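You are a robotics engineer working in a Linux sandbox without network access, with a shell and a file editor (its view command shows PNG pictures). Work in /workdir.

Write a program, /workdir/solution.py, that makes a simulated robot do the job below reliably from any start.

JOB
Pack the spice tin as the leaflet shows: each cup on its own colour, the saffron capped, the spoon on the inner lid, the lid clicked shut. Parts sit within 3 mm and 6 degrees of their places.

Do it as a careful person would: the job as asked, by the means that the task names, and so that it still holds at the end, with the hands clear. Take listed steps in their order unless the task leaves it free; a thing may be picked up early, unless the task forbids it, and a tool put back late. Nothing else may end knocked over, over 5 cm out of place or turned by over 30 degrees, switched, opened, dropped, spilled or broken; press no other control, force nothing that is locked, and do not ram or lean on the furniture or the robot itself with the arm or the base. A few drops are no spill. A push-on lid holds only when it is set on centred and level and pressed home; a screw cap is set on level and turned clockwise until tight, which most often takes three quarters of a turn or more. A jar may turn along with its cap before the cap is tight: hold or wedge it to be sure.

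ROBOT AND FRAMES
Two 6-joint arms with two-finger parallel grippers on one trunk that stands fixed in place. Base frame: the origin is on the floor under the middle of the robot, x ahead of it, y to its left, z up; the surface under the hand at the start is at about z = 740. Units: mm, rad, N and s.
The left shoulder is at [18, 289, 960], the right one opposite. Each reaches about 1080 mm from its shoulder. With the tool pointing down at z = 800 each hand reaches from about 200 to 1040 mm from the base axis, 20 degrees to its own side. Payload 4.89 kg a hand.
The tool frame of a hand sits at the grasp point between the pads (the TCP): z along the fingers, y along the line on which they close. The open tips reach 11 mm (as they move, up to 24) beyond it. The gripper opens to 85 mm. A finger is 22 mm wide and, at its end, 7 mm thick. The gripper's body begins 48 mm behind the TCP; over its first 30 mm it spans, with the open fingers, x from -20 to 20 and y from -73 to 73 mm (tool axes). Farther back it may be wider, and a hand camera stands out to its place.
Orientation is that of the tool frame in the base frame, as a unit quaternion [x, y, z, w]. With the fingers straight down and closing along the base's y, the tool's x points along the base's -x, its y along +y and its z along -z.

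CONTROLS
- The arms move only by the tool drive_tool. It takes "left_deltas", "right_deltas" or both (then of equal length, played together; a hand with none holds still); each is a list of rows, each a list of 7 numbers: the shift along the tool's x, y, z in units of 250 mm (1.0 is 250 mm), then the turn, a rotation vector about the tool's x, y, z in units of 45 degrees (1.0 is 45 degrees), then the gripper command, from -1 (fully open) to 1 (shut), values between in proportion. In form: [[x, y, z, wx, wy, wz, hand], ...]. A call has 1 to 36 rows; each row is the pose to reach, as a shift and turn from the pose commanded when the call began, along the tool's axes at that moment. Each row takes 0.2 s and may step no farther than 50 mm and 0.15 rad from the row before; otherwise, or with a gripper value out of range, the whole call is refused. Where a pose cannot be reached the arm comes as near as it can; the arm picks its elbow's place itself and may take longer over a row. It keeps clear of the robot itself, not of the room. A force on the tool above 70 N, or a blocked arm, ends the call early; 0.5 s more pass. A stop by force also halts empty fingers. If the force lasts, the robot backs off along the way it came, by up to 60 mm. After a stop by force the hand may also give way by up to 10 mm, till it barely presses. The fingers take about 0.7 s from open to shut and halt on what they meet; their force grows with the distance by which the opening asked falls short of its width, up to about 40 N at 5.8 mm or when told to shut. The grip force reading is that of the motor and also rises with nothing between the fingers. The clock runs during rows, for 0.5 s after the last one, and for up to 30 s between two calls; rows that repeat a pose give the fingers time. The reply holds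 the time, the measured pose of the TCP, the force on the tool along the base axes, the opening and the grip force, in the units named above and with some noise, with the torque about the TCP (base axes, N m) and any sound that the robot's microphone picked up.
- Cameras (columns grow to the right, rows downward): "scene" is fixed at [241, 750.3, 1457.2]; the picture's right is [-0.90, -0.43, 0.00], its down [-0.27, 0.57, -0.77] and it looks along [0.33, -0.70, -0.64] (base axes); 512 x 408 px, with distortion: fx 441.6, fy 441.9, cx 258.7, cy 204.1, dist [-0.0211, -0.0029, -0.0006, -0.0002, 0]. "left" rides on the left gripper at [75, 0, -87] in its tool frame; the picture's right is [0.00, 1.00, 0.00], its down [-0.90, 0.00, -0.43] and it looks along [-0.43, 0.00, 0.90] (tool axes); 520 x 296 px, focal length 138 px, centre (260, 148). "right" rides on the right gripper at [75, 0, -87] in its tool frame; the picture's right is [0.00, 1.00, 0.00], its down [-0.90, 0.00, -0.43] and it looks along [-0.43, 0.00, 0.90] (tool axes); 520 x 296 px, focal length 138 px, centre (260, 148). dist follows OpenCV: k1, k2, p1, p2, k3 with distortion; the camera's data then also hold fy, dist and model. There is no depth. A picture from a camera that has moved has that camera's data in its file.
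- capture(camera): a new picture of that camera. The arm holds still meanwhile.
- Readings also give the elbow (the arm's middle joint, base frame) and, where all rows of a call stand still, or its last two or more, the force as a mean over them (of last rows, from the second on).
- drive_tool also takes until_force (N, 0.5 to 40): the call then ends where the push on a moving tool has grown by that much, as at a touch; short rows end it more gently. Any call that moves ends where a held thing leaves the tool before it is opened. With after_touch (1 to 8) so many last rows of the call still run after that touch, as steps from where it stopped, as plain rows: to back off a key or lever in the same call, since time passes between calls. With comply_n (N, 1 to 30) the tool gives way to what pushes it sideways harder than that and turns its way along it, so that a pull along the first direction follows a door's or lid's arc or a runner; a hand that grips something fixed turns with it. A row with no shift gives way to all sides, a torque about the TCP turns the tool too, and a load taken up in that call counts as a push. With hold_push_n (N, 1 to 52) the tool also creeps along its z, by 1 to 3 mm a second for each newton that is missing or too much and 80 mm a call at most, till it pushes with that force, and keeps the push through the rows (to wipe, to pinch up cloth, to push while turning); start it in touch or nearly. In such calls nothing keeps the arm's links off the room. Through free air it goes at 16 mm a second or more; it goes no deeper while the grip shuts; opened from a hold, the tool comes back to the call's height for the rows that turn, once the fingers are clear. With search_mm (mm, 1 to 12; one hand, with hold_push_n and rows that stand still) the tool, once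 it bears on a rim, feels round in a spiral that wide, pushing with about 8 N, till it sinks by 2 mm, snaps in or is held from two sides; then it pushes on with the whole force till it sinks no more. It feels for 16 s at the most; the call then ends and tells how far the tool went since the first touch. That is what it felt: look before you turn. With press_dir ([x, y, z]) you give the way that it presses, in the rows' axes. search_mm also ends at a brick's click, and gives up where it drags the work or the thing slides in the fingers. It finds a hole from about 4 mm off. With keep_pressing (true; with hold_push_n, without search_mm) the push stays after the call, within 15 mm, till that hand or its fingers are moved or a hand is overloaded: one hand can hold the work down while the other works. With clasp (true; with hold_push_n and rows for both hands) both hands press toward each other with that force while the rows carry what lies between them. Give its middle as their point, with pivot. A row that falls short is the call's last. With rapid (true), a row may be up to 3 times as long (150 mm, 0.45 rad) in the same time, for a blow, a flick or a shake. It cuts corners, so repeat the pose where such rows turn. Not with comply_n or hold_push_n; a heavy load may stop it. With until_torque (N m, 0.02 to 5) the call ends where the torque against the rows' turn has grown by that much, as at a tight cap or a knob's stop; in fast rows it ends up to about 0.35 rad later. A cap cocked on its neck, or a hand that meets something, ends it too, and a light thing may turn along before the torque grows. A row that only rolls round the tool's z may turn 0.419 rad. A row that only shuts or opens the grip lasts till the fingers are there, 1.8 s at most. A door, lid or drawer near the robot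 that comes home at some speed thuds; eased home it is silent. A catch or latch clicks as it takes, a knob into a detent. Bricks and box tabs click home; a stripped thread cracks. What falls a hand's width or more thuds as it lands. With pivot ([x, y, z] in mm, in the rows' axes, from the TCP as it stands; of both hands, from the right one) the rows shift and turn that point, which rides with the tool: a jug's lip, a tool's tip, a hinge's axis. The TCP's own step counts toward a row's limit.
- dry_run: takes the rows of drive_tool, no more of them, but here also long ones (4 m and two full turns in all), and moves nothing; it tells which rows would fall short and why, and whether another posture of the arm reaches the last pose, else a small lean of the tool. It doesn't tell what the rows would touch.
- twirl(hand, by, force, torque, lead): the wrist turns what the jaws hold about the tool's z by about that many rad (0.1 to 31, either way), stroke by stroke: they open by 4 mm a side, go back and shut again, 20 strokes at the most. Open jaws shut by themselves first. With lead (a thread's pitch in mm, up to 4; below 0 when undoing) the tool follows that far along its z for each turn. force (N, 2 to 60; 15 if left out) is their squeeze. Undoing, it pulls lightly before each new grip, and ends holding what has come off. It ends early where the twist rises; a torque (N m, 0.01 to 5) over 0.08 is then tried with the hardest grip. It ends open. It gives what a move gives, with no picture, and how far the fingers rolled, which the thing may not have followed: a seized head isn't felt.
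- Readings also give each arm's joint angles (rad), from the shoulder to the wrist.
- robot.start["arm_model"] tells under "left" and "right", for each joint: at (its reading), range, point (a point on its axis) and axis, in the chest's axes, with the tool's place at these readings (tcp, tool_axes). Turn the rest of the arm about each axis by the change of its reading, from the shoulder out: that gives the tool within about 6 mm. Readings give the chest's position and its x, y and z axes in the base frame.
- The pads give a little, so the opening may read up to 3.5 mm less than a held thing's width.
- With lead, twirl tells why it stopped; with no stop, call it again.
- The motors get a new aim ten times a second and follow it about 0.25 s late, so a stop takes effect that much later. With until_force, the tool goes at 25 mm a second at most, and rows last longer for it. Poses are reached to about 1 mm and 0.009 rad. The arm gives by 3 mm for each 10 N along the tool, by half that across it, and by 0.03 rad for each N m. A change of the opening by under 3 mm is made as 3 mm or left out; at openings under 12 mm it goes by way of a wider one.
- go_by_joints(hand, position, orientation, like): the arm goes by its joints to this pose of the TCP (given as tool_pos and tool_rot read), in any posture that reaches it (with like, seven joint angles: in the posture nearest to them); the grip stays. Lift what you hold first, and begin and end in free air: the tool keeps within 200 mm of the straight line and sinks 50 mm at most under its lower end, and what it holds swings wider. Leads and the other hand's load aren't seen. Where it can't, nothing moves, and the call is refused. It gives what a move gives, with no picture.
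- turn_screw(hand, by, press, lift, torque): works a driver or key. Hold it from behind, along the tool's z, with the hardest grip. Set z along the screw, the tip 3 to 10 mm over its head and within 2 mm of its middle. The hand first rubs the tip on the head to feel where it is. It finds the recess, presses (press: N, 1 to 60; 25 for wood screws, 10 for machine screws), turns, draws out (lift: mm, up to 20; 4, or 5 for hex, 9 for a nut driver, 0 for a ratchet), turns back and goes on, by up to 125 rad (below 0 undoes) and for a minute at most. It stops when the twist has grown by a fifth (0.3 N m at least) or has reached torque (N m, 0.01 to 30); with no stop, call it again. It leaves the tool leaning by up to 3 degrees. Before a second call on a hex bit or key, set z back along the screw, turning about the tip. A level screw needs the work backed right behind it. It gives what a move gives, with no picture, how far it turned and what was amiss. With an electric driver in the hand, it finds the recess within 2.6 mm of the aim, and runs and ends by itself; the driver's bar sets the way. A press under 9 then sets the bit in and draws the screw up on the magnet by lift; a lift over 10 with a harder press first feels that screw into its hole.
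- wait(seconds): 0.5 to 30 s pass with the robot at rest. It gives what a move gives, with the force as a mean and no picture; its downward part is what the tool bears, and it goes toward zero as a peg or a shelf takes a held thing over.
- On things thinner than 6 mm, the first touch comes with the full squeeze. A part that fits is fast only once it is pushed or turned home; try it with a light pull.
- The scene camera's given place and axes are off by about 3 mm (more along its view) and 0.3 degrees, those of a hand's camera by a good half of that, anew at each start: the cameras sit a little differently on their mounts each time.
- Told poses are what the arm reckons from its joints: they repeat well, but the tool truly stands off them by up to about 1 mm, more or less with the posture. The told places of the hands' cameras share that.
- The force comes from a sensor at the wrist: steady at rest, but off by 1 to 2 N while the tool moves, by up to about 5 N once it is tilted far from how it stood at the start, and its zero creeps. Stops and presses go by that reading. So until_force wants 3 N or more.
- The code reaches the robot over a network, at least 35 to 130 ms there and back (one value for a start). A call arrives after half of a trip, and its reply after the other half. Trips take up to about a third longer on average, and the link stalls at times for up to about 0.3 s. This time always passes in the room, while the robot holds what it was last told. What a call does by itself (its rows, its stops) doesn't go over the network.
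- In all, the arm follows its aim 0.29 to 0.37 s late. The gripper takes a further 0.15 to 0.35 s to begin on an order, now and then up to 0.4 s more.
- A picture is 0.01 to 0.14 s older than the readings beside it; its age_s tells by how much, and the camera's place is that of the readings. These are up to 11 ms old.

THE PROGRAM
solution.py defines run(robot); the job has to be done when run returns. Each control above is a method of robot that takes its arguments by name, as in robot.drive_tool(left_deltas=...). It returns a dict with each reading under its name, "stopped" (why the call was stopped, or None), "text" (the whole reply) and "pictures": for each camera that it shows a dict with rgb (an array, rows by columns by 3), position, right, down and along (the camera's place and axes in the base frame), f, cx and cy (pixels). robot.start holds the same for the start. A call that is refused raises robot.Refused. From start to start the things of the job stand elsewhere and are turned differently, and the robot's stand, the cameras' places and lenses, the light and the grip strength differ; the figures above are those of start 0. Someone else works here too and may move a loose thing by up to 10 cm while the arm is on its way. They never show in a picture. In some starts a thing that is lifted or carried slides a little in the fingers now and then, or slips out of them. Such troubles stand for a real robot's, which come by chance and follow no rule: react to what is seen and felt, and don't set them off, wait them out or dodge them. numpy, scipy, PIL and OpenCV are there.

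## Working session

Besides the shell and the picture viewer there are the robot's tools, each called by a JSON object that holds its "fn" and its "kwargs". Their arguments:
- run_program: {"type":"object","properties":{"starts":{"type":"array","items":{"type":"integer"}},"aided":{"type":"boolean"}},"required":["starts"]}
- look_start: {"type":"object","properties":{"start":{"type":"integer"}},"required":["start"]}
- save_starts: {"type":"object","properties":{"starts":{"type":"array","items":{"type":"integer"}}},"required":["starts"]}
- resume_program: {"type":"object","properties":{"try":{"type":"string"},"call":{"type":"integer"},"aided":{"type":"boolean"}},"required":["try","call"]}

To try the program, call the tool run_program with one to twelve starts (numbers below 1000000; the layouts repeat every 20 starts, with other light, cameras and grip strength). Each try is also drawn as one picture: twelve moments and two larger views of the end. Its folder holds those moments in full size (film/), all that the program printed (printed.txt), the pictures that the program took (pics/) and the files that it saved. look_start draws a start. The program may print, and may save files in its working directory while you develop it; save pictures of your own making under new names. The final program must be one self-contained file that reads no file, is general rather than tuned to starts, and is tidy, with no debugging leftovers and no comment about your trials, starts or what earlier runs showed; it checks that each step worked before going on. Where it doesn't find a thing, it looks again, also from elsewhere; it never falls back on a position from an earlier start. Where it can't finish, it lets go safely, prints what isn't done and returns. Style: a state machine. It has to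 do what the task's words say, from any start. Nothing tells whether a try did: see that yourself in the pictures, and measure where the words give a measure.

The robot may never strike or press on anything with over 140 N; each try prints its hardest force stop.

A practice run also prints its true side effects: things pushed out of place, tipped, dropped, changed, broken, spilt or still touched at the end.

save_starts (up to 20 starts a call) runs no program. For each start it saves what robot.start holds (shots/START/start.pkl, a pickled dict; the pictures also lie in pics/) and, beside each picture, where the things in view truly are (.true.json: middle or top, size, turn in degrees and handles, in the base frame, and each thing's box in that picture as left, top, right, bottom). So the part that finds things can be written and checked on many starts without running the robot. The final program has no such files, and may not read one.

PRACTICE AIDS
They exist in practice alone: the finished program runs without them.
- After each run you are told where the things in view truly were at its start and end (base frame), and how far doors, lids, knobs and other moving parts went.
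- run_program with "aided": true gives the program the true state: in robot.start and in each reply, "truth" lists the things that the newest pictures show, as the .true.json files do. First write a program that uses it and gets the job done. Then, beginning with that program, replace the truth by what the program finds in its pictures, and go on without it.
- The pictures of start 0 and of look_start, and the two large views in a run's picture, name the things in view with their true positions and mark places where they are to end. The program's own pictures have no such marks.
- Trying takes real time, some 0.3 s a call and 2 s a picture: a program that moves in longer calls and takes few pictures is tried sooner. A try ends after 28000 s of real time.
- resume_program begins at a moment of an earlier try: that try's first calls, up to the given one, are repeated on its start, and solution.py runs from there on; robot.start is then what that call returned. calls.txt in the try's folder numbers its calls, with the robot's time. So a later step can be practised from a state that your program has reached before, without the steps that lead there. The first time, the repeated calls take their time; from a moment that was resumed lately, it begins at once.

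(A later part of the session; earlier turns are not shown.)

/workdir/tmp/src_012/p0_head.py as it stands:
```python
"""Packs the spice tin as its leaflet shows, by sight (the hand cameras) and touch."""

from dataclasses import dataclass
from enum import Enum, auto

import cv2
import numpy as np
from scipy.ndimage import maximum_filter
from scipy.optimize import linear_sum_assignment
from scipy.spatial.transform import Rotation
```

{"fn": "run_program", "kwargs": {"starts": [60,61,62,69,72,77], "aided": true}}

```text
start 60: the program ran to its end; ended at 644 s after 358 calls; force stops 0; side effects: none; picture: runs/017_start60/film.png
truly, at the start (base frame, mm): turmeric cup middle [482.0, -313.0, 766.0], turned -79.0 degrees; ginger cup middle [535.0, 274.0, 770.0], turned -98.0 degrees; pepper cup middle [519.0, -396.0, 770.0], turned 22.0 degrees; cardamom cup middle [560.0, 355.0, 770.0], turned -89.0 degrees; cinnamon cup middle [639.0, -415.0, 766.0], turned 12.0 degrees; sugar cup middle [835.0, 158.0, 770.0], turned 69.0 degrees; saffron cup middle [486.0, 383.0, 766.0], turned -1.0 degrees; flat inner lid middle [745.0, -265.0, 758.0], turned -90.0 degrees; spice spoon middle [527.0, -56.0, 760.0], turned 31.0 degrees; small cup lid middle [511.0, 28.0, 756.0], turned -109.0 degrees; spice tin lid middle [741.0, 349.0, 779.0], turned -67.0 degrees; spice tin middle [690.0, 10.0, 779.0], turned -90.0 degrees; spice board middle [685.0, 10.0, 745.0], turned -90.0 degrees; spice tin leaflet middle [998.0, 111.0, 873.0], turned -92.0 degrees
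truly, at the end (base frame, mm): turmeric cup middle [580.0, -63.0, 774.0], turned -58.0 degrees; ginger cup middle [580.0, 80.0, 774.0], turned -121.0 degrees; pepper cup middle [886.0, 82.0, 768.0], turned -177.0 degrees; cardamom cup middle [684.0, 163.0, 770.0], turned -91.0 degrees; cinnamon cup middle [600.0, -251.0, 774.0], turned 77.0 degrees; sugar cup middle [835.0, 158.0, 770.0], turned 69.0 degrees; saffron cup middle [690.0, 11.0, 774.0], turned 86.0 degrees; flat inner lid middle [616.0, -138.0, 792.0], turned -89.0 degrees; spice spoon middle [527.0, -56.0, 760.0], turned 31.0 degrees; small cup lid middle [690.0, 11.0, 790.0], turned -106.0 degrees; spice tin lid middle [739.0, 350.0, 779.0], turned -65.0 degrees; spice tin leaflet middle [998.0, 111.0, 873.0], turned -92.0 degrees; spice tin middle [690.0, 10.0, 779.0], turned -90.0 degrees; spice board middle [685.0, 10.0, 745.0], turned -90.0 degrees

start 61: the program ran to its end; ended at 742 s after 407 calls; force stops 0; side effects: none; picture: runs/017_start61/film.png
truly, at the start (base frame, mm): turmeric cup middle [529.0, -397.0, 770.0], turned 140.0 degrees; ginger cup middle [537.0, 155.0, 770.0], turned -27.0 degrees; pepper cup middle [590.0, -156.0, 770.0], turned -133.0 degrees; cardamom cup middle [574.0, 396.0, 770.0], turned -176.0 degrees; cinnamon cup middle [534.0, -279.0, 770.0], turned 171.0 degrees; sugar cup middle [629.0, 161.0, 770.0], turned -7.0 degrees; saffron cup middle [482.0, 378.0, 766.0], turned 24.0 degrees; flat inner lid middle [747.0, -345.0, 758.0], turned 163.0 degrees; spice spoon middle [519.0, -2.0, 760.0], turned 104.0 degrees; small cup lid middle [820.0, -110.0, 756.0], turned 90.0 degrees; spice tin lid middle [782.0, 389.0, 778.0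], turned 120.0 degrees; spice tin middle [690.0, 10.0, 779.0], turned -90.0 degrees; spice board middle [685.0, 10.0, 745.0], turned -90.0 degrees
truly, at the end (base frame, mm): turmeric cup middle [761.0, -111.0, 774.0], turned -148.0 degrees; ginger cup middle [611.0, -107.0, 774.0], turned -29.0 degrees; pepper cup middle [584.0, 68.0, 774.0], turned -110.0 degrees; cinnamon cup middle [755.0, 10.0, 783.0], turned 134.0 degrees; sugar cup middle [829.0, 4.0, 774.0], turned 94.0 degrees; flat inner lid middle [659.0, -43.0, 816.0], turned 163.0 degrees; spice spoon middle [792.0, 151.0, 760.0], turned -93.0 degrees; spice tin lid middle [645.0, 105.0, 817.0], turned 126.0 degrees; spice tin middle [690.0, 11.0, 779.0], turned -90.0 degrees; spice board middle [685.0, 10.0, 745.0], turned -90.0 degrees; spice tin leaflet middle [1032.0, -27.0, 873.0], turned -80.0 degrees

start 62: the program ran to its end; ended at 676 s after 396 calls; force stops 0; side effects: none; picture: runs/017_start62/film.png
truly, at the start (base frame, mm): turmeric cup middle [536.0, -174.0, 770.0], turned 104.0 degrees; ginger cup middle [530.0, 150.0, 770.0], turned -108.0 degrees; pepper cup middle [502.0, -74.0, 770.0], turned -26.0 degrees; cardamom cup middle [525.0, 410.0, 770.0], turned -171.0 degrees; cinnamon cup middle [541.0, -274.0, 770.0], turned -51.0 degrees; sugar cup middle [820.0, 180.0, 770.0], turned -83.0 degrees; saffron cup middle [526.0, 272.0, 770.0], turned -94.0 degrees; flat inner lid middle [748.0, -287.0, 758.0], turned -58.0 degrees; spice spoon middle [540.0, 10.0, 760.0], turned -171.0 degrees; small cup lid middle [820.0, -60.0, 756.0], turned 90.0 degrees; spice tin lid middle [777.0, 438.0, 779.0], turned 54.0 degrees; spice tin middle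 [690.0, 60.0, 779.0], turned -90.0 degrees; spice board middle [685.0, 60.0, 745.0], turned -90.0 degrees
truly, at the end (base frame, mm): turmeric cup middle [771.0, -58.0, 774.0], turned 32.0 degrees; ginger cup middle [613.0, -56.0, 774.0], turned -34.0 degrees; pepper cup middle [625.0, 61.0, 783.0], turned 33.0 degrees; sugar cup middle [828.0, 88.0, 774.0], turned -72.0 degrees; flat inner lid middle [675.0, -18.0, 817.0], turned -56.0 degrees; spice tin lid middle [705.0, 135.0, 819.0], turned 59.0 degrees; spice tin middle [690.0, 60.0, 779.0], turned -90.0 degrees; spice board middle [685.0, 60.0, 745.0], turned -90.0 degrees; spice tin leaflet middle [1047.0, 116.0, 873.0], turned -93.0 degrees

start 69: the program ran to its end; ended at 716 s after 422 calls; force stops 0; side effects: none; picture: runs/017_start69/film.png
truly, at the start (base frame, mm): turmeric cup middle [372.0, -81.0, 770.0], turned -98.0 degrees; ginger cup middle [368.0, 279.0, 770.0], turned -129.0 degrees; pepper cup middle [354.0, 0.0, 770.0], turned -111.0 degrees; cardamom cup middle [369.0, 530.0, 768.0], turned -117.0 degrees; cinnamon cup middle [392.0, -253.0, 770.0], turned 32.0 degrees; sugar cup middle [670.0, 230.0, 770.0], turned -83.0 degrees; saffron cup middle [423.0, 441.0, 770.0], turned -15.0 degrees; flat inner lid middle [602.0, -241.0, 758.0], turned -149.0 degrees; spice spoon middle [399.0, 139.0, 760.0], turned -99.0 degrees; small cup lid middle [670.0, -10.0, 756.0], turned 90.0 degrees; spice tin lid middle [597.0, 438.0, 779.0], turned 73.0 degrees; spice tin middle [540.0, 110.0, 779.0], turned -90.0 degrees; spice board middle [535.0, 110.0, 745.0], turned -90.0 degrees; spice tin leaflet middle [879.0, 192.0, 873.0], turned -87.0 degrees
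truly, at the end (base frame, mm): turmeric cup middle [683.0, 118.0, 774.0], turned -84.0 degrees; ginger cup middle [595.0, -18.0, 774.0], turned -161.0 degrees; pepper cup middle [445.0, 7.0, 774.0], turned -45.0 degrees; cardamom cup middle [421.0, 147.0, 794.0], turned -115.0 degrees; cinnamon cup middle [541.0, 171.0, 791.0], turned 12.0 degrees; saffron cup middle [540.0, 110.0, 774.0], turned -14.0 degrees; flat inner lid middle [541.0, 14.0, 816.0], turned -151.0 degrees; spice spoon middle [405.0, 136.0, 760.0], turned -93.0 degrees; small cup lid middle [604.0, 153.0, 785.0], turned 123.0 degrees; spice tin lid middle [610.0, 216.0, 813.0], turned 74.0 degrees; spice tin middle [540.0, 110.0, 779.0], turned -90.0 degrees; spice board middle [535.0, 110.0, 745.0], turned -90.0 degrees; spice tin leaflet middle [879.0, 192.0, 873.0], turned -87.0 degrees; wiper cage middle [570.0, -700.0, 775.0], turned -90.0 degrees; juice cup middle [515.0, -830.0, 780.0], turned -90.0 degrees

start 72: the program ran to its end; ended at 677 s after 384 calls; force stops 0; side effects: none; picture: runs/017_start72/film.png
truly, at the start (base frame, mm): turmeric cup middle [433.0, -115.0, 766.0], turned 44.0 degrees; ginger cup middle [455.0, 205.0, 770.0], turned -163.0 degrees; pepper cup middle [433.0, -283.0, 766.0], turned -150.0 degrees; cardamom cup middle [474.0, 485.0, 770.0], turned 174.0 degrees; cinnamon cup middle [526.0, -236.0, 770.0], turned 81.0 degrees; sugar cup middle [770.0, 230.0, 770.0], turned -83.0 degrees; saffron cup middle [491.0, 333.0, 770.0], turned 39.0 degrees; flat inner lid middle [708.0, -250.0, 758.0], turned 26.0 degrees; spice spoon middle [505.0, -39.0, 760.0], turned 177.0 degrees; small cup lid middle [634.0, 263.0, 756.0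], turned -72.0 degrees; spice tin lid middle [720.0, 450.0, 779.0], turned -87.0 degrees; spice tin middle [640.0, 110.0, 779.0], turned -90.0 degrees; spice board middle [635.0, 110.0, 745.0], turned -90.0 degrees
truly, at the end (base frame, mm): turmeric cup middle [756.0, 60.0, 774.0], turned 70.0 degrees; ginger cup middle [634.0, -27.0, 774.0], turned 174.0 degrees; pepper cup middle [509.0, 62.0, 774.0], turned -71.0 degrees; cardamom cup middle [542.0, 211.0, 774.0], turned -135.0 degrees; cinnamon cup middle [672.0, 166.0, 783.0], turned 21.0 degrees; flat inner lid middle [651.0, 23.0, 816.0], turned 25.0 degrees; spice spoon middle [490.0, -106.0, 760.0], turned -174.0 degrees; small cup lid middle [641.0, 111.0, 790.0], turned -11.0 degrees; spice tin lid middle [705.0, 197.0, 815.0], turned -86.0 degrees; spice tin middle [640.0, 110.0, 779.0], turned -90.0 degrees; spice board middle [635.0, 110.0, 745.0], turned -90.0 degrees; spice tin leaflet middle [975.0, 195.0, 873.0], turned -88.0 degrees; wiper cage middle [670.0, -700.0, 775.0], turned -90.0 degrees

start 77: the program ran to its end; ended at 721 s after 397 calls; force stops 0; side effects: none; picture: runs/017_start77/film.png
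truly, at the start (base frame, mm): turmeric cup middle [385.0, -139.0, 766.0], turned 107.0 degrees; ginger cup middle [465.0, 235.0, 770.0], turned -95.0 degrees; pepper cup middle [439.0, -39.0, 770.0], turned 83.0 degrees; cardamom cup middle [444.0, 351.0, 770.0], turned 97.0 degrees; cinnamon cup middle [451.0, -308.0, 770.0], turned -176.0 degrees; sugar cup middle [720.0, 180.0, 770.0], turned -83.0 degrees; saffron cup middle [431.0, 485.0, 766.0], turned 16.0 degrees; flat inner lid middle [627.0, -260.0, 758.0], turned -45.0 degrees; spice spoon middle [428.0, 158.0, 760.0], turned 84.0 degrees; small cup lid middle [720.0, -60.0, 756.0], turned 90.0 degrees; spice tin lid middle [662.0, 368.0, 779.0], turned 1.0 degrees; spice tin middle [590.0, 60.0, 779.0], turned -90.0 degrees; spice board middle [585.0, 60.0, 745.0], turned -90.0 degrees; spice tin leaflet middle [893.0, 33.0, 873.0], turned -90.0 degrees
truly, at the end (base frame, mm): ginger cup middle [712.0, 15.0, 774.0], turned -113.0 degrees; sugar cup middle [524.0, 183.0, 774.0], turned -148.0 degrees; flat inner lid middle [577.0, 4.0, 821.0], turned -47.0 degrees; spice tin lid middle [644.0, 145.0, 816.0], turned 0.0 degrees; spice tin middle [590.0, 60.0, 779.0], turned -90.0 degrees; spice board middle [585.0, 60.0, 745.0], turned -90.0 degrees; spice tin leaflet middle [893.0, 33.0, 873.0], turned -90.0 degrees; wiper cage middle [620.0, -750.0, 775.0], turned -90.0 degrees
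```

```bash
cd /workdir && cat build.sh && wc -l src/*.py && cat src/p0_head.py src/p1_core.py
```

```text
#!/bin/bash
cd /workdir
python3 - "$@" <<'P'
import sys,glob
parts=[open(f).read().strip('\n') for f in sorted(glob.glob('src/p*.py'))]
s=parts[0]+'\n\n'+'\n\n\n'.join(parts[1:])+'\n'
for extra in sys.argv[1:]: s+=open(f'tmp/{extra}.py').read()
open('solution.py','w').write(s)
P
python3 -c "import solution" && wc -l solution.py
   13 src/p0_head.py
  202 src/p1_core.py
  397 src/p2_things.py
  293 src/p3_hand.py
  477 src/p4_job.py
 1382 total
"""Packs the spice tin as its leaflet shows, by sight (the hand cameras) and touch."""

from collections import Counter
from dataclasses import dataclass
from enum import Enum, auto
from itertools import product

import cv2
import numpy as np
from scipy.ndimage import maximum_filter
from scipy.optimize import linear_sum_assignment
from scipy.spatial.transform import Rotation

# ------------------------------------------------------------------ geometry helpers

UP = np.array([0.0, 0.0, 1.0])
FINGERS_DOWN = np.diag([-1.0, 1.0, -1.0])
# The hand camera's place and its right, down and along axes (as columns) in the tool frame.
CAMERA_AT = np.array([75.0, 0.0, -87.0])
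CAMERA_AXES = np.array([[0.0, -0.903, -0.43], [1.0, 0.0, 0.0], [0.0, -0.43, 0.903]])


def turn(rotvec):
    return Rotation.from_rotvec(np.asarray(rotvec, float)).as_matrix()


def about_z(degrees):
    return turn(UP * np.radians(degrees))


def toward(degrees):
    """Level unit vector at this heading."""
    a = np.radians(degrees)
    return np.array([np.cos(a), np.sin(a), 0.0])


def heading_of(v):
    return np.degrees(np.arctan2(v[1], v[0]))


def wrap(degrees, period=360.0):
    return (degrees + period / 2) % period - period / 2


def lean_of(axis):
    """The level rotation vector that takes the vertical to this axis."""
    side = np.cross(UP, axis)
    size = np.linalg.norm(side)
    return side / size * np.arctan2(size, axis[2]) if size > 1e-9 else np.zeros(3)


def at_height(p, z):
    return np.array([p[0], p[1], z], float)


def apart(a, b):
    """Level distance."""
    return np.hypot(a[0] - b[0], a[1] - b[1])


def tip_reach(gap):
    """How far the fingertips stand out beyond the TCP at this opening."""
    return float(np.interp(gap, [0, 20, 30, 40, 48, 54, 60, 70, 85],
                           [24.0, 24.2, 23.8, 22.5, 21.3, 20.2, 18.7, 16.3, 11.0]))


def circle(radius, height=0.0, count=48, centre=(0.0, 0.0)):
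    """Points and tangents (count x 2 x 3) of a level circle."""
    a = (np.arange(count) + 0.5) * 2 * np.pi / count
    c, s = np.cos(a), np.sin(a)
    points = np.stack([centre[0] + radius * c, centre[1] + radius * s, height + 0 * a], 1)
    return np.stack([points, np.stack([-s, c, 0 * a], 1)], 1)


def line(a, b, count):
    """Points and tangents of a straight edge."""
    a, b = np.asarray(a, float), np.asarray(b, float)
    points = a + np.linspace(0, 1, count)[:, None] * (b - a)
    return np.stack([points, np.broadcast_to((b - a) / np.linalg.norm(b - a), points.shape)], 1)


def placed(curves, position, axes):
    out = curves @ axes.T
    out[:, 0] += position
    return out


# ------------------------------------------------------------------ pictures

YELLOW = np.array([0.3, 0.7, -1.0], np.float32)


class View:
    """One picture of a hand camera, ready for edge and colour measurements."""

    def __init__(self, picture, gap, mount=None):
        self.f = float(picture["f"])
        self.middle = np.array([picture["cx"], picture["cy"]], float) - 0.5
        self.told_at = np.array(picture["position"], float)
        self.told_axes = Rotation.from_matrix(
            np.array([picture["right"], picture["down"], picture["along"]], float).T).as_matrix()
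        self.tool_axes = self.told_axes @ Rotation.from_matrix(CAMERA_AXES).as_matrix().T
        self.tool_at = self.told_at - self.tool_axes @ CAMERA_AT
        self.remount(np.zeros(6) if mount is None else mount)
        self.rgb = np.asarray(picture["rgb"], np.float32)
        self.clear = self._clear_of_gripper(gap)
        self.frame = np.ones_like(self.clear)
        self.brightness = float(np.log(np.median(self.rgb[self.clear > 0], 0) + 8).mean())
        self.smooth = cv2.GaussianBlur(self.rgb, (0, 0), 0.6)
        soft = cv2.GaussianBlur(self.rgb, (0, 0), 0.8)
        gx = cv2.Scharr(soft, cv2.CV_32F, 1, 0) / 32
        gy = cv2.Scharr(soft, cv2.CV_32F, 0, 1) / 32
        power = (gx * gx + gy * gy).sum(2)
        self.faint = 3.0 * float(np.sqrt(np.median(power[self.clear > 0]))) + 1.0
        # Edge directions as doubled angles, so that dark-to-light and light-to-dark count alike.
        flow = np.dstack([(gx * gx - gy * gy).sum(2), (2 * gx * gy).sum(2)])
        flow = cv2.GaussianBlur(flow, (0, 0), 0.9)
        flow /= (cv2.GaussianBlur(power, (0, 0), 0.9) + self.faint ** 2)[..., None]
        self.flow = np.dstack([flow * self.clear[..., None], self.clear])

    def remount(self, mount):
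        """Corrects the told camera place by a shift and a turn in the camera's own axes."""
        self.at = self.told_at + self.told_axes @ mount[:3]
        self.axes = self.told_axes @ turn(mount[3:])

    def _clear_of_gripper(self, gap):
        inner, tip = gap / 2, tip_reach(gap)
        pad = [(11.5, y, z) for y in (inner - 0.5, inner + 8.5) for z in (tip + 0.5, tip - 40)]
        knuckle = [(15, y, z) for y in (inner, inner + 17) for z in (tip - 36, tip - 50)]
        links = knuckle + [(20, inner * 0.8 + 2, tip - 47), (20, 1, -72), (20, 70, -80),
                           (15, inner * 0.6 + 48, -45)]
        body = [(30, y, z) for y in (-45, 45) for z in (-51, -90)]
        clear = np.ones(self.rgb.shape[:2], np.uint8)
        for solid in (pad, links, body):
            corners = np.array(solid + [(-x, y, z) for x, y, z in solid], float)
            for side in (1, -1):
                uv = self.pixels(self.tool_at + (corners * [1, side, 1]) @ self.tool_axes.T)
                cv2.fillConvexPoly(clear, cv2.convexHull(np.round(uv).astype(np.int32)), 0)
        return cv2.erode(clear, np.ones((5, 5), np.uint8), borderValue=0).astype(np.float32)

    def hide(self, points):
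        """Leaves out the part of the picture that the convex hull of these points covers."""
        cover = np.zeros(self.clear.shape, np.uint8)
        cv2.fillConvexPoly(cover, cv2.convexHull(np.round(self.pixels(points)).astype(np.int32)), 1)
        free = 1 - cv2.dilate(cover, np.ones((5, 5), np.uint8))
        self.clear = self.clear * free
        self.flow = self.flow * free[..., None]

    def pixels(self, points):
        q = (points - self.at) @ self.axes
        return self.middle + self.f * q[..., :2] / np.maximum(q[..., 2:], 1.0)

    def outline(self, curves):
        """Pixels and unit normals, in the picture, of points with tangents."""
        uv = self.pixels(curves[..., 0, :])
        t = self.pixels(curves[..., 0, :] + 0.5 * curves[..., 1, :]) - uv
        t /= np.linalg.norm(t, axis=-1, keepdims=True) + 1e-9
        return uv, np.stack([-t[..., 1], t[..., 0]], -1)

    @staticmethod
    def sample(image, uv, how=cv2.INTER_LINEAR):
        grid = np.ascontiguousarray(uv, np.float32).reshape(-1, uv.shape[-2], 2)
        parts = [cv2.remap(image, grid[i:i + 30000], None, how) for i in range(0, len(grid), 30000)]
        return np.concatenate(parts).reshape(uv.shape[:-1] + image.shape[2:])

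    def support(self, curves):
        """How well picture edges run along these curves (up to 1), and the share of them in view."""
        uv, n = self.outline(curves)
        s = self.sample(self.flow, uv)
        along = s[..., 0] * (n[..., 0] ** 2 - n[..., 1] ** 2) + s[..., 1] * 2 * n[..., 0] * n[..., 1]
        seen = s[..., 2].mean(-1)
        return along.mean(-1) / np.maximum(seen, 0.4), seen

    def colours(self, points):
        """The colours at those of the points that are in view."""
        uv = self.pixels(points)
        return self.sample(self.smooth, uv)[self.sample(self.clear, uv) > 0.99]

    def edge_offsets(self, uv, normal, width, steel):
        """For each outline point, the way along its normal to the nearby edge, and a weight.

        Where steel is set, only a change from grey (inside) to wood (outside) is an edge."""
        t = np.linspace(-2.5, 2.5, 21) * width
        grid = uv[:, None] + normal[:, None] * t[:, None]
        slope = (self.sample(self.smooth, grid + 0.5 * normal[:, None], cv2.INTER_CUBIC)
                 - self.sample(self.smooth, grid - 0.5 * normal[:, None], cv2.INTER_CUBIC))
        power = np.where(steel[:, None], 9 * np.maximum(slope @ YELLOW, 0) ** 2, (slope ** 2).sum(-1))
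        power = power * np.exp(-0.5 * (t / width) ** 2)
        total = power.sum(1) + 1e-6
        weight = total / (total + 10 * self.faint ** 2)
        clear = self.sample(self.clear, uv[:, None])[:, 0] > 0.99
        return (power @ t) / total, weight * clear


def fit_edges(views, curves_of, steel, start, spread, widths=(2.5, 2.0, 1.5, 1.5, 1.2, 1.2, 1.2, 1.2), prior=None):
    """Fits the parameters of curves_of(parameters, view) to the edges in the views.

    spread says how far each parameter may be expected to lie from prior (or from start)."""
    x = np.array(start, float)
    prior = x.copy() if prior is None else np.asarray(prior, float)
    spread = np.asarray(spread, float)
    for width in widths:
        normal_matrix = np.eye(len(x))
        pull = (prior - x) / spread
        for view in views:
            uv, normal = view.outline(curves_of(x, view))
            offset, weight = view.edge_offsets(uv, normal, width, steel)
            weight = 2.0 * weight / (1 + (offset / width) ** 2)
            slopes = np.stack([
                ((view.pixels(curves_of(x + 0.01 * step, view)[:, 0]) - uv) * normal).sum(1) / 0.01
                for step in np.diag(spread)], 1)
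            normal_matrix += slopes.T @ (slopes * weight[:, None])
            pull += slopes.T @ (weight * offset * 1.4)
        x += np.linalg.solve(normal_matrix, pull) * spread
    return x
```

```bash
cd /workdir && cat src/p2_things.py
```

```text
# ------------------------------------------------------------------ the parts

BOARD = 750.0       # top of the board that the parts lie on
TABLE = 740.0
SURE_ENOUGH = 0.25  # the least rating at which a part counts as seen


@dataclass(frozen=True, eq=False)
class Shape:
    """A round part, described from the middle of its top edge."""
    edge: np.ndarray        # the curves that pictures show of it
    steel: np.ndarray       # which of their points part steel from wood
    radius: float
    height: float           # of the top edge over the part's foot
    lean: float             # its tilt in degrees when it stands over the board's edge
    lean_drop: float        # how much lower its top edge is then
    patch: np.ndarray       # where its colour is read
    crown: float = 0.0      # how far a knob or ring stands over the top edge


def make_shape(circles, radius, height, lean, lean_drop, patch, crown=0.0):
    edge = np.concatenate([circle(r, z, n) for r, z, n, _ in circles])
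    steel = np.concatenate([np.full(n, is_steel) for _, _, n, is_steel in circles])
    patch = np.concatenate([circle(r, z, 12) for r, z in patch])
    return Shape(edge, steel, radius, height, lean, lean_drop, patch, crown)


CUP = make_shape([(22.6, 0, 48, False)], 24.0, 40.0, 19, 5, [(12, 0), (6, 0)])
CAP = make_shape([(27.2, 0, 48, True)], 27.0, 12.5, 19, 2, [(16, 0), (8, 0)])
SPOON = make_shape([(13.4, 0, 32, False)], 16.0, 19.5, 33, 11, [(14.5, 0)])
INNER_LID = make_shape([(95.9, 0, 96, True), (19.3, 12, 32, False)], 96.0, 3.7, 5, 0, [(19, 10)], 13.0)
LID = make_shape([(103.2, 0, 96, True), (15.1, 22.5, 32, False)], 103.5, 32.0, 5, 0, [(7, 24)], 26.0)
# What stands out of the inner lid once it lies in the tin.
RING = make_shape([(19.3, 11.5, 32, False), (19.3, -0.5, 32, False)], 20.5, 3.7, 5, 0, [(19, 10)], 13.0)

# Each part's shape and colour: log(R/G), log(G/B) and log(brightness / the picture's brightness).
PARTS = {
    "saffron": (CUP, (0.88, 0.21, -0.83)),
    "cinnamon": (CUP, (0.47, 0.30, -0.58)),
    "cardamom": (CUP, (-0.04, 0.53, -0.57)),
    "pepper": (CUP, (0.13, 0.10, -0.88)),
    "ginger": (CUP, (0.16, 0.33, -0.10)),
    "turmeric": (CUP, (0.27, 0.92, -0.24)),
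    "sugar": (CUP, (0.08, 0.12, -0.02)),
    "cap": (CAP, (0.08, 0.09, 0.07)),
    "spoon": (SPOON, (0.35, 0.36, -0.35)),
    "inner lid": (INNER_LID, (0.24, 0.54, -0.32)),
    "lid": (LID, (0.12, 0.11, -0.82)),
}
HANDLE_END, HANDLE_WIDTH = 56.0, 10.0
HANDLE = np.concatenate([line((20, y, -0.5), (HANDLE_END - 3, y, -0.5), 12)
                         for y in (-HANDLE_WIDTH / 2, HANDLE_WIDTH / 2)])


@dataclass
class Pose:
    at: np.ndarray          # the middle of the top edge
    axis: np.ndarray
    yaw: float = 0.0        # matters for the spoon (its handle) and the tin (from label to back)
    score: float = 0.0

    @property
    def axes(self):
        return turn(lean_of(self.axis)) @ about_z(self.yaw)

    @property
    def tilt(self):
        return float(np.degrees(np.linalg.norm(lean_of(self.axis))))


def colour_code(view, points):
    colours = view.colours(points)
    if len(colours) < 0.6 * len(points):
        return None
    r, g, b = np.log(np.median(colours, 0) + 8)
    return np.array([r - g, g - b, (r + g + b) / 3 - view.brightness])


def colour_misfit(code, name):
    """Squared distance, in usual spreads, of a colour from that of this part."""
    wanted = np.array(PARTS[name][1])
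    spread = np.array([0.06, 0.06, 0.2]) + np.array([0.06, 0.12, 0.0]) * np.abs(wanted)
    return float((((code - wanted) / spread) ** 2).sum())


def steepness(view, points):
    """A view's worth for these places: 1 straight below it, 0 where it looks too flatly."""
    ray = points - view.at
    cosine = -ray[..., 2] / np.linalg.norm(ray, axis=-1)
    return np.clip((cosine - 0.57) / 0.35, 0, 1)


def joint_support(views, curves, places):
    """The views' mean support for the same curves set at each of these places."""
    total, weight = np.zeros(len(places)), np.full(len(places), 0.1)
    shift = np.stack([places, 0 * places], 1)[:, None].astype(np.float32)
    for view in views:
        worth = steepness(view, places) * (view.sample(view.frame, view.pixels(places)[:, None])[:, 0] > 0)
        near = worth > 0
        if near.any():
            support, seen = view.support(curves.astype(np.float32) + shift[near])
            worth = worth[near] * np.clip(2.5 * seen - 1, 0, 1)
            total[near] += worth * support
            weight[near] += worth
    return total / weight


def part_colour(views, shape, pose):
    points = placed(shape.patch, pose.at, pose.axes)[:, 0]
    codes = [(colour_code(view, points), steepness(view, pose.at)) for view in views]
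    codes = [(code, worth) for code, worth in codes if code is not None and worth > 0]
    if not codes:
        return None
    return np.average([code for code, _ in codes], 0, [worth ** 2 for _, worth in codes])


def search_shape(views, shape, middle, reach, count, taken):
    """The likeliest poses of a shape, upright or leaning, within reach (x, y) of middle."""
    step = 3.0
    xs, ys = (c + np.arange(-r, r + 0.1, step) for c, r in zip(middle, reach))
    grid = np.stack([*np.meshgrid(xs, ys, indexing="ij"), np.zeros((len(xs), len(ys)))], -1).reshape(-1, 3)
    top = BOARD + shape.height
    rough = joint_support(views, shape.edge[::3], grid + UP * (top - shape.lean_drop / 2))
    rough = maximum_filter(rough.reshape(len(xs), len(ys)), 3).ravel()
    for at, radius in taken:
        rough[apart(grid.T, at) < radius + shape.radius - 12] = -1
    chosen = np.argsort(-rough)[:max(600, len(grid) // 16)]
    stances = [(top, UP, 1.0), (top - BOARD + TABLE, UP, 0.9)]
    stances += [(top - shape.lean_drop, turn(toward(a) * np.radians(shape.lean)) @ UP, 0.95)
                for a in range(0, 360, 45)]
    scores = np.array([
        odds * joint_support(views, placed(shape.edge[::2], 0, turn(lean_of(axis))), grid[chosen] + UP * z)
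        for z, axis, odds in stances])
    found = []
    scores[:, rough[chosen] < 0] = 0
    for i in np.argsort(-scores.max(0)):
        if len(found) == count or scores[:, i].max() < 0.2:
            break
        if all(apart(grid[chosen[i]], other.at) > 0.6 * shape.radius for other in found):
            z, axis, _ = stances[scores[:, i].argmax()]
            found.append(Pose(grid[chosen[i]] + UP * z, axis, score=scores[:, i].max()))
    return found


def aim_handle(views, pose):
    """Sets a spoon pose's yaw to where its handle points; gives the evidence for a handle there."""
    yaws = np.arange(0, 360, 3.0)
    level = turn(lean_of(pose.axis))
    curves = np.array([placed(HANDLE, pose.at, level @ about_z(a)) for a in yaws])
    total = weight = 0.0
    for view in views:
        worth = steepness(view, pose.at)
        support, seen = view.support(curves)
        core = view.sample(view.smooth, view.pixels((curves[:, :12, 0] + curves[:, 12:, 0]) / 2))
        redness = np.log((core[..., 0] + 8) / (core[..., 1] + 8))
        total = total + worth * seen * (support + np.clip(4 * (redness - 0.2), -0.5, 0.5).mean(1))
        weight = weight + worth * seen
    evidence = total / (weight + 0.1)
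    pose.yaw = float(yaws[np.argmax(evidence)])
    return float(np.max(evidence))


def all_edges(shape, on_wood):
    """A shape's curves with the spoon's handle, and which of their points part steel from wood."""
    handle = HANDLE[:len(HANDLE) * (shape is SPOON)]
    return np.concatenate([shape.edge, handle]), np.append(shape.steel & on_wood, np.zeros(len(handle), bool))


def fit_part(views, shape, pose, on_wood=True):
    """Fits a pose closely; its score is the support in the view that agrees least."""
    views = [view for view in views if steepness(view, pose.at) > 0.1
             and view.support(placed(shape.edge, pose.at, pose.axes))[1] > 0.5]
    if not views:
        return Pose(pose.at, pose.axis, pose.yaw, 0.0)
    edge, steel = all_edges(shape, on_wood)

    # The size is fitted too, since either side of a thin rim may be the one that shows.
    def curves_of(x, _):
        return placed(edge * (x[6], x[6], 1), x[:3], turn([x[3], x[4], 0]) @ about_z(x[5]))

    tilt = np.radians(shape.lean) * 0.6
    x = fit_edges(views, curves_of, steel, [*pose.at, *lean_of(pose.axis)[:2], pose.yaw, 1.0],
                  [4, 4, 4, tilt, tilt, 8, 0.04 if shape is CUP else 1e-4])
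    score = min(float(view.support(curves_of(x, view))[0]) for view in views)
    return Pose(x[:3], turn([x[3], x[4], 0]) @ UP, x[5], score)


def still_there(view, shape, pose, on_wood):
    """Whether a new picture shows the part at the same place."""
    edge, steel = all_edges(shape, on_wood)

    def curves_of(x, _):
        return placed(edge, pose.at + view.axes[:, :2] @ x, pose.axes)

    x = fit_edges([view], curves_of, steel, [0, 0], [3, 3])
    return np.hypot(*x) < 3.5 and view.support(curves_of(x, view))[0] > 0.25


def rate_part(views, shape, pose):
    """How sure it is that this shape lies there; about 0.5 to 0.9 if so."""
    value = joint_support(views, placed(shape.edge, 0, pose.axes), pose.at[None])[0]
    if shape is SPOON:
        value = 0.6 * value + 0.4 * min(aim_handle(views, Pose(pose.at, pose.axis)), 1.0)
    return value


def off_stance(shape, pose):
    """By how many mm or degrees a pose is not that of a part standing on the board or the table."""
    too_low = TABLE + shape.height - 3 - 0.2 * shape.lean_drop - pose.at[2]
    too_high = pose.at[2] - BOARD - shape.height - 3
    return max(too_low, too_high, pose.tilt - shape.lean - 10, 0)


def find_parts(views, names, middle, reach, taken):
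    """Finds the named parts near middle. taken lists (place, radius) of what is known to be there."""
    found, taken = {}, list(taken)
    for shapes in ((LID,), (INNER_LID,), (CUP, CAP, SPOON)):
        wanted = [name for name in names if PARTS[name][0] in shapes]
        offers = []
        for shape in {PARTS[name][0] for name in wanted}:
            kin = [name for name in wanted if PARTS[name][0] is shape]
            for pose in search_shape(views, shape, middle, reach, 10 + 2 * len(kin), taken):
                if shape is SPOON:
                    aim_handle(views, pose)
                pose = fit_part(views, shape, pose)
                code = part_colour(views, shape, pose)
                if code is not None:
                    value = rate_part(views, shape, pose) - 0.03 * off_stance(shape, pose)
                    offers += [(value - 0.02 * colour_misfit(code, name), name, pose) for name in kin]
        # Offers at one spot compete; each name gets the spot that suits all names best.
        spots, best = [], {}
        for value, name, pose in sorted(offers, key=lambda offer: -offer[0]):
            if value > SURE_ENOUGH:
                spot = next((i for i, at in enumerate(spots) if apart(at, pose.at) < 32), len(spots))
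                spots += [pose.at] * (spot == len(spots))
                best.setdefault((wanted.index(name), spot), Pose(pose.at, pose.axis, pose.yaw, value))
        gain = np.zeros((len(wanted), len(spots)))
        for pair, pose in best.items():
            gain[pair] = pose.score
        for pair in zip(*linear_sum_assignment(-gain)):
            if pair in best:
                name = wanted[pair[0]]
                found[name] = best[pair]
                taken.append((best[pair].at, PARTS[name][0].radius))
    return found


def leaning_axes(tilts):
    """Axes evenly spread over cones with these tilts."""
    return [turn(toward(a) * np.radians(tilt)) @ UP for tilt in tilts
            for a in np.linspace(0, 360, max(1, round(2 * np.pi * tilt / tilts[1])), endpoint=False)]


def find_fallen(views, name, middle, reach, others):
    """Finds a part that may lie at any height and tilt near middle. others are the places of look-alikes."""
    shape = PARTS[name][0]
    span = np.arange(-reach, reach + 0.1, 3.0)
    heights = np.arange(TABLE - 8, middle[2] - shape.height + 25, 4.0) + shape.height
    grid = np.stack(np.meshgrid(middle[0] + span, middle[1] + span, heights, indexing="ij"), -1)
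    places = grid.reshape(-1, 3)
    # The smallest circle changes least with the tilt, so it is looked for first.
    radii = np.hypot(*shape.edge[:, 0, :2].T)
    mark = shape.edge[radii < radii.min() + 1]
    lift = mark[0, 0, 2]
    mark = placed(mark[::len(mark) // 16], -lift * UP, np.eye(3))
    axes = leaning_axes((0, 24))
    rough = np.max([joint_support(views, placed(mark, 0, turn(lean_of(axis))), places + lift * UP)
                    for axis in axes], 0)
    peaks = np.flatnonzero(rough == maximum_filter(rough.reshape(grid.shape[:3]), 5).ravel())
    axes = leaning_axes(np.arange(0, 46, 4 if shape.crown else 11))
    offers = []
    for at in places[peaks[np.argsort(-rough[peaks])[:40]]]:
        poses = [Pose(at + lift * (UP - axis), axis) for axis in axes]
        curves = np.array([placed(shape.edge, pose.at, pose.axes) for pose in poses])
        pose = poses[np.argmax(sum(np.prod(view.support(curves), 0) for view in views))]
        if shape is SPOON:
            aim_handle(views, pose)
        pose = fit_part(views, shape, pose, on_wood=False)
        code = part_colour(views, shape, pose)
        if code is not None and all(np.linalg.norm(pose.at - at) > 14 for at in others):
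            # Only views from several sides tell a height, so each one that does not show it counts against it.
            curves = placed(all_edges(shape, False)[0], pose.at, pose.axes)
            support = [np.prod(view.support(curves)) * (steepness(view, pose.at) > 0) for view in views]
            pose.score = np.mean(np.sort(support)[:-1]) - 0.015 * colour_misfit(code, name)
            offers.append(pose)
    return max((pose for pose in offers if pose.score > (0.42 if shape is CUP else 0.3)), key=lambda pose: pose.score, default=None)


# ------------------------------------------------------------------ the tin

TIN_RADIUS, TIN_TOP, TIN_FLOOR, TIN_LEDGE = 100.0, BOARD + 58, BOARD + 4, BOARD + 50
SEAT_TOP, SEAT_PITCH = BOARD + 19, 63.5
# The outer seats: their headings from the tin's back, and all seats' colours, coded as in PARTS.
SEAT_HEADINGS = {"cardamom": 0, "cinnamon": 60, "sugar": 120, "turmeric": 180, "ginger": 240, "pepper": 300}
SEAT_COLOURS = {
    "saffron": (0.85, 0.22, -0.85), "cardamom": (-0.03, 0.50, -0.45), "cinnamon": (0.44, 0.33, -0.90),
    "sugar": (0.09, 0.12, -0.10), "turmeric": (0.32, 0.80, -0.50), "ginger": (0.19, 0.35, -0.40),
    "pepper": (0.18, 0.18, -1.35),
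}
SEATS = {"saffron": np.zeros(3), **{name: SEAT_PITCH * toward(a) for name, a in SEAT_HEADINGS.items()}}
SEAT_PATCH = np.array([(x, y, TIN_FLOOR + 1 - TIN_TOP) for x in (-16, -12, 12, 16) for y in (-8, -3, 3, 8)])
TIN_RIM = circle(99.7, 0, 160)


def tin_edges(seats, filled=()):
    """The tin's rim and these seats (or the cups in them), from the rim's middle, and what is steel."""
    edge = np.concatenate([TIN_RIM] + [
        placed(CUP.edge, at_height(SEATS[name], TIN_FLOOR + CUP.height - TIN_TOP), np.eye(3)) if name in filled
        else circle(26.3, SEAT_TOP - TIN_TOP, 32, SEATS[name]) for name in seats])
    return edge, np.arange(len(edge)) < len(TIN_RIM)


def search_rims(views, middle, reach, count):
    """The likeliest places of the tin's rim within reach of middle."""
    span = np.arange(-reach, reach + 0.1, 3.0)
    grid = np.stack(np.meshgrid(middle[0] + span, middle[1] + span, [TIN_TOP]), -1).reshape(-1, 3)
    support = joint_support(views, TIN_RIM[::4], grid)
    found = []
    for i in np.argsort(-support)[:2000]:
        if len(found) < count and all(apart(grid[i], at) > 15 for at in found):
            found.append(grid[i])
    return found


def seat_misfit(view, tin):
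    """How far the colours in the seats are from those of the empty tin; under 3 where they are its own."""
    misfits = []
    for name, seat in SEATS.items():
        code = colour_code(view, tin.at + (seat + SEAT_PATCH) @ tin.axes.T)
        if code is not None:
            spread = np.array([0.06, 0.06, 0.3]) + np.abs(SEAT_COLOURS[name]) * (0.15, 0.2, 0.1)
            misfits.append(min((((code - SEAT_COLOURS[name]) / spread) ** 2).sum(), 25))
    return np.mean(misfits) if len(misfits) >= 5 else 25.0


def find_empty_tin(view, middle):
    """The empty tin, known by its rim and its coloured seats, or None."""
    edge, _ = tin_edges(SEATS)
    offers = []
    for at in search_rims([view], middle, 330, 8):
        for yaw in range(-180, 180, 4):
            tin = Pose(at, UP, yaw)
            misfit = seat_misfit(view, tin)
            if misfit < 5:
                tin.score = view.support(placed(edge, at, tin.axes))[0] - 0.03 * misfit
                offers.append(tin)
    return max(offers, key=lambda tin: tin.score, default=None)


def calibrate(views, tin):
    """Fits the empty tin and the camera's mount together, from views turned about the tin."""
    edge, steel = tin_edges(SEATS)

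    def curves_of(x, view):
        view.remount(x[3:])
        return placed(edge, at_height(x, TIN_TOP), about_z(x[2]))

    x = fit_edges(views, curves_of, steel, [*tin.at[:2], tin.yaw] + [0] * 6,
                  [4, 4, 4] + [2] * 3 + [0.004] * 3, widths=(4, 4, 3, 3, 2, 2, 1.5, 1.5, 1.2, 1.2, 1.2))
    score = min(float(view.support(curves_of(x, view))[0]) for view in views)
    return Pose(at_height(x, TIN_TOP), UP, x[2], score), x[3:]


def fit_tin(views, tin, filled=None):
    """Fits the tin's rim from a pose near its own; also its yaw, if told which seats are filled."""
    edge, steel = tin_edges([]) if filled is None else tin_edges(SEATS, filled)

    def curves_of(x, _):
        return placed(edge, at_height(x, TIN_TOP), about_z(x[2]))

    yaws = [tin.yaw] if filled is None else tin.yaw + np.arange(-28, 29, 2.0)
    yaw = max(yaws, key=lambda a: sum(view.support(curves_of([*tin.at[:2], a], view))[0] for view in views))
    x = fit_edges(views, curves_of, steel, [*tin.at[:2], yaw], [2, 2, 1e-3 if filled is None else 2])
    score = min(float(view.support(curves_of(x, view)[steel])[0]) for view in views)
    return Pose(at_height(x, TIN_TOP), UP, x[2], score)


# ------------------------------------------------------------------ the board

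BOARD_HALF = np.array([185.0, 410.0])


def find_board(views, tin):
    """The board under the tin, by its four edges."""
    corners = [(*(BOARD_HALF * sign), 0) for sign in ((1, 1), (-1, 1), (-1, -1), (1, -1))]
    edge = np.concatenate([line(corners[i - 1], corners[i], 30) for i in range(4)])
    span = np.arange(-120, 121, 4.0)
    shifts = np.stack(np.meshgrid(span, span, [0.0]), -1).reshape(-1, 3)
    middles = at_height(tin.at, BOARD) + shifts
    curves = placed(edge, 0, tin.axes) + np.stack([middles, 0 * middles], 1)[:, None]
    support = sum(np.prod(view.support(curves), 0) for view in views)
    return Pose(middles[np.argmax(support)], UP, tin.yaw)


def board_margin(board, at):
    """How far inside the board's edges a place lies."""
    return (BOARD_HALF - np.abs((at - board.at) @ board.axes)[..., :2]).min(-1)
```

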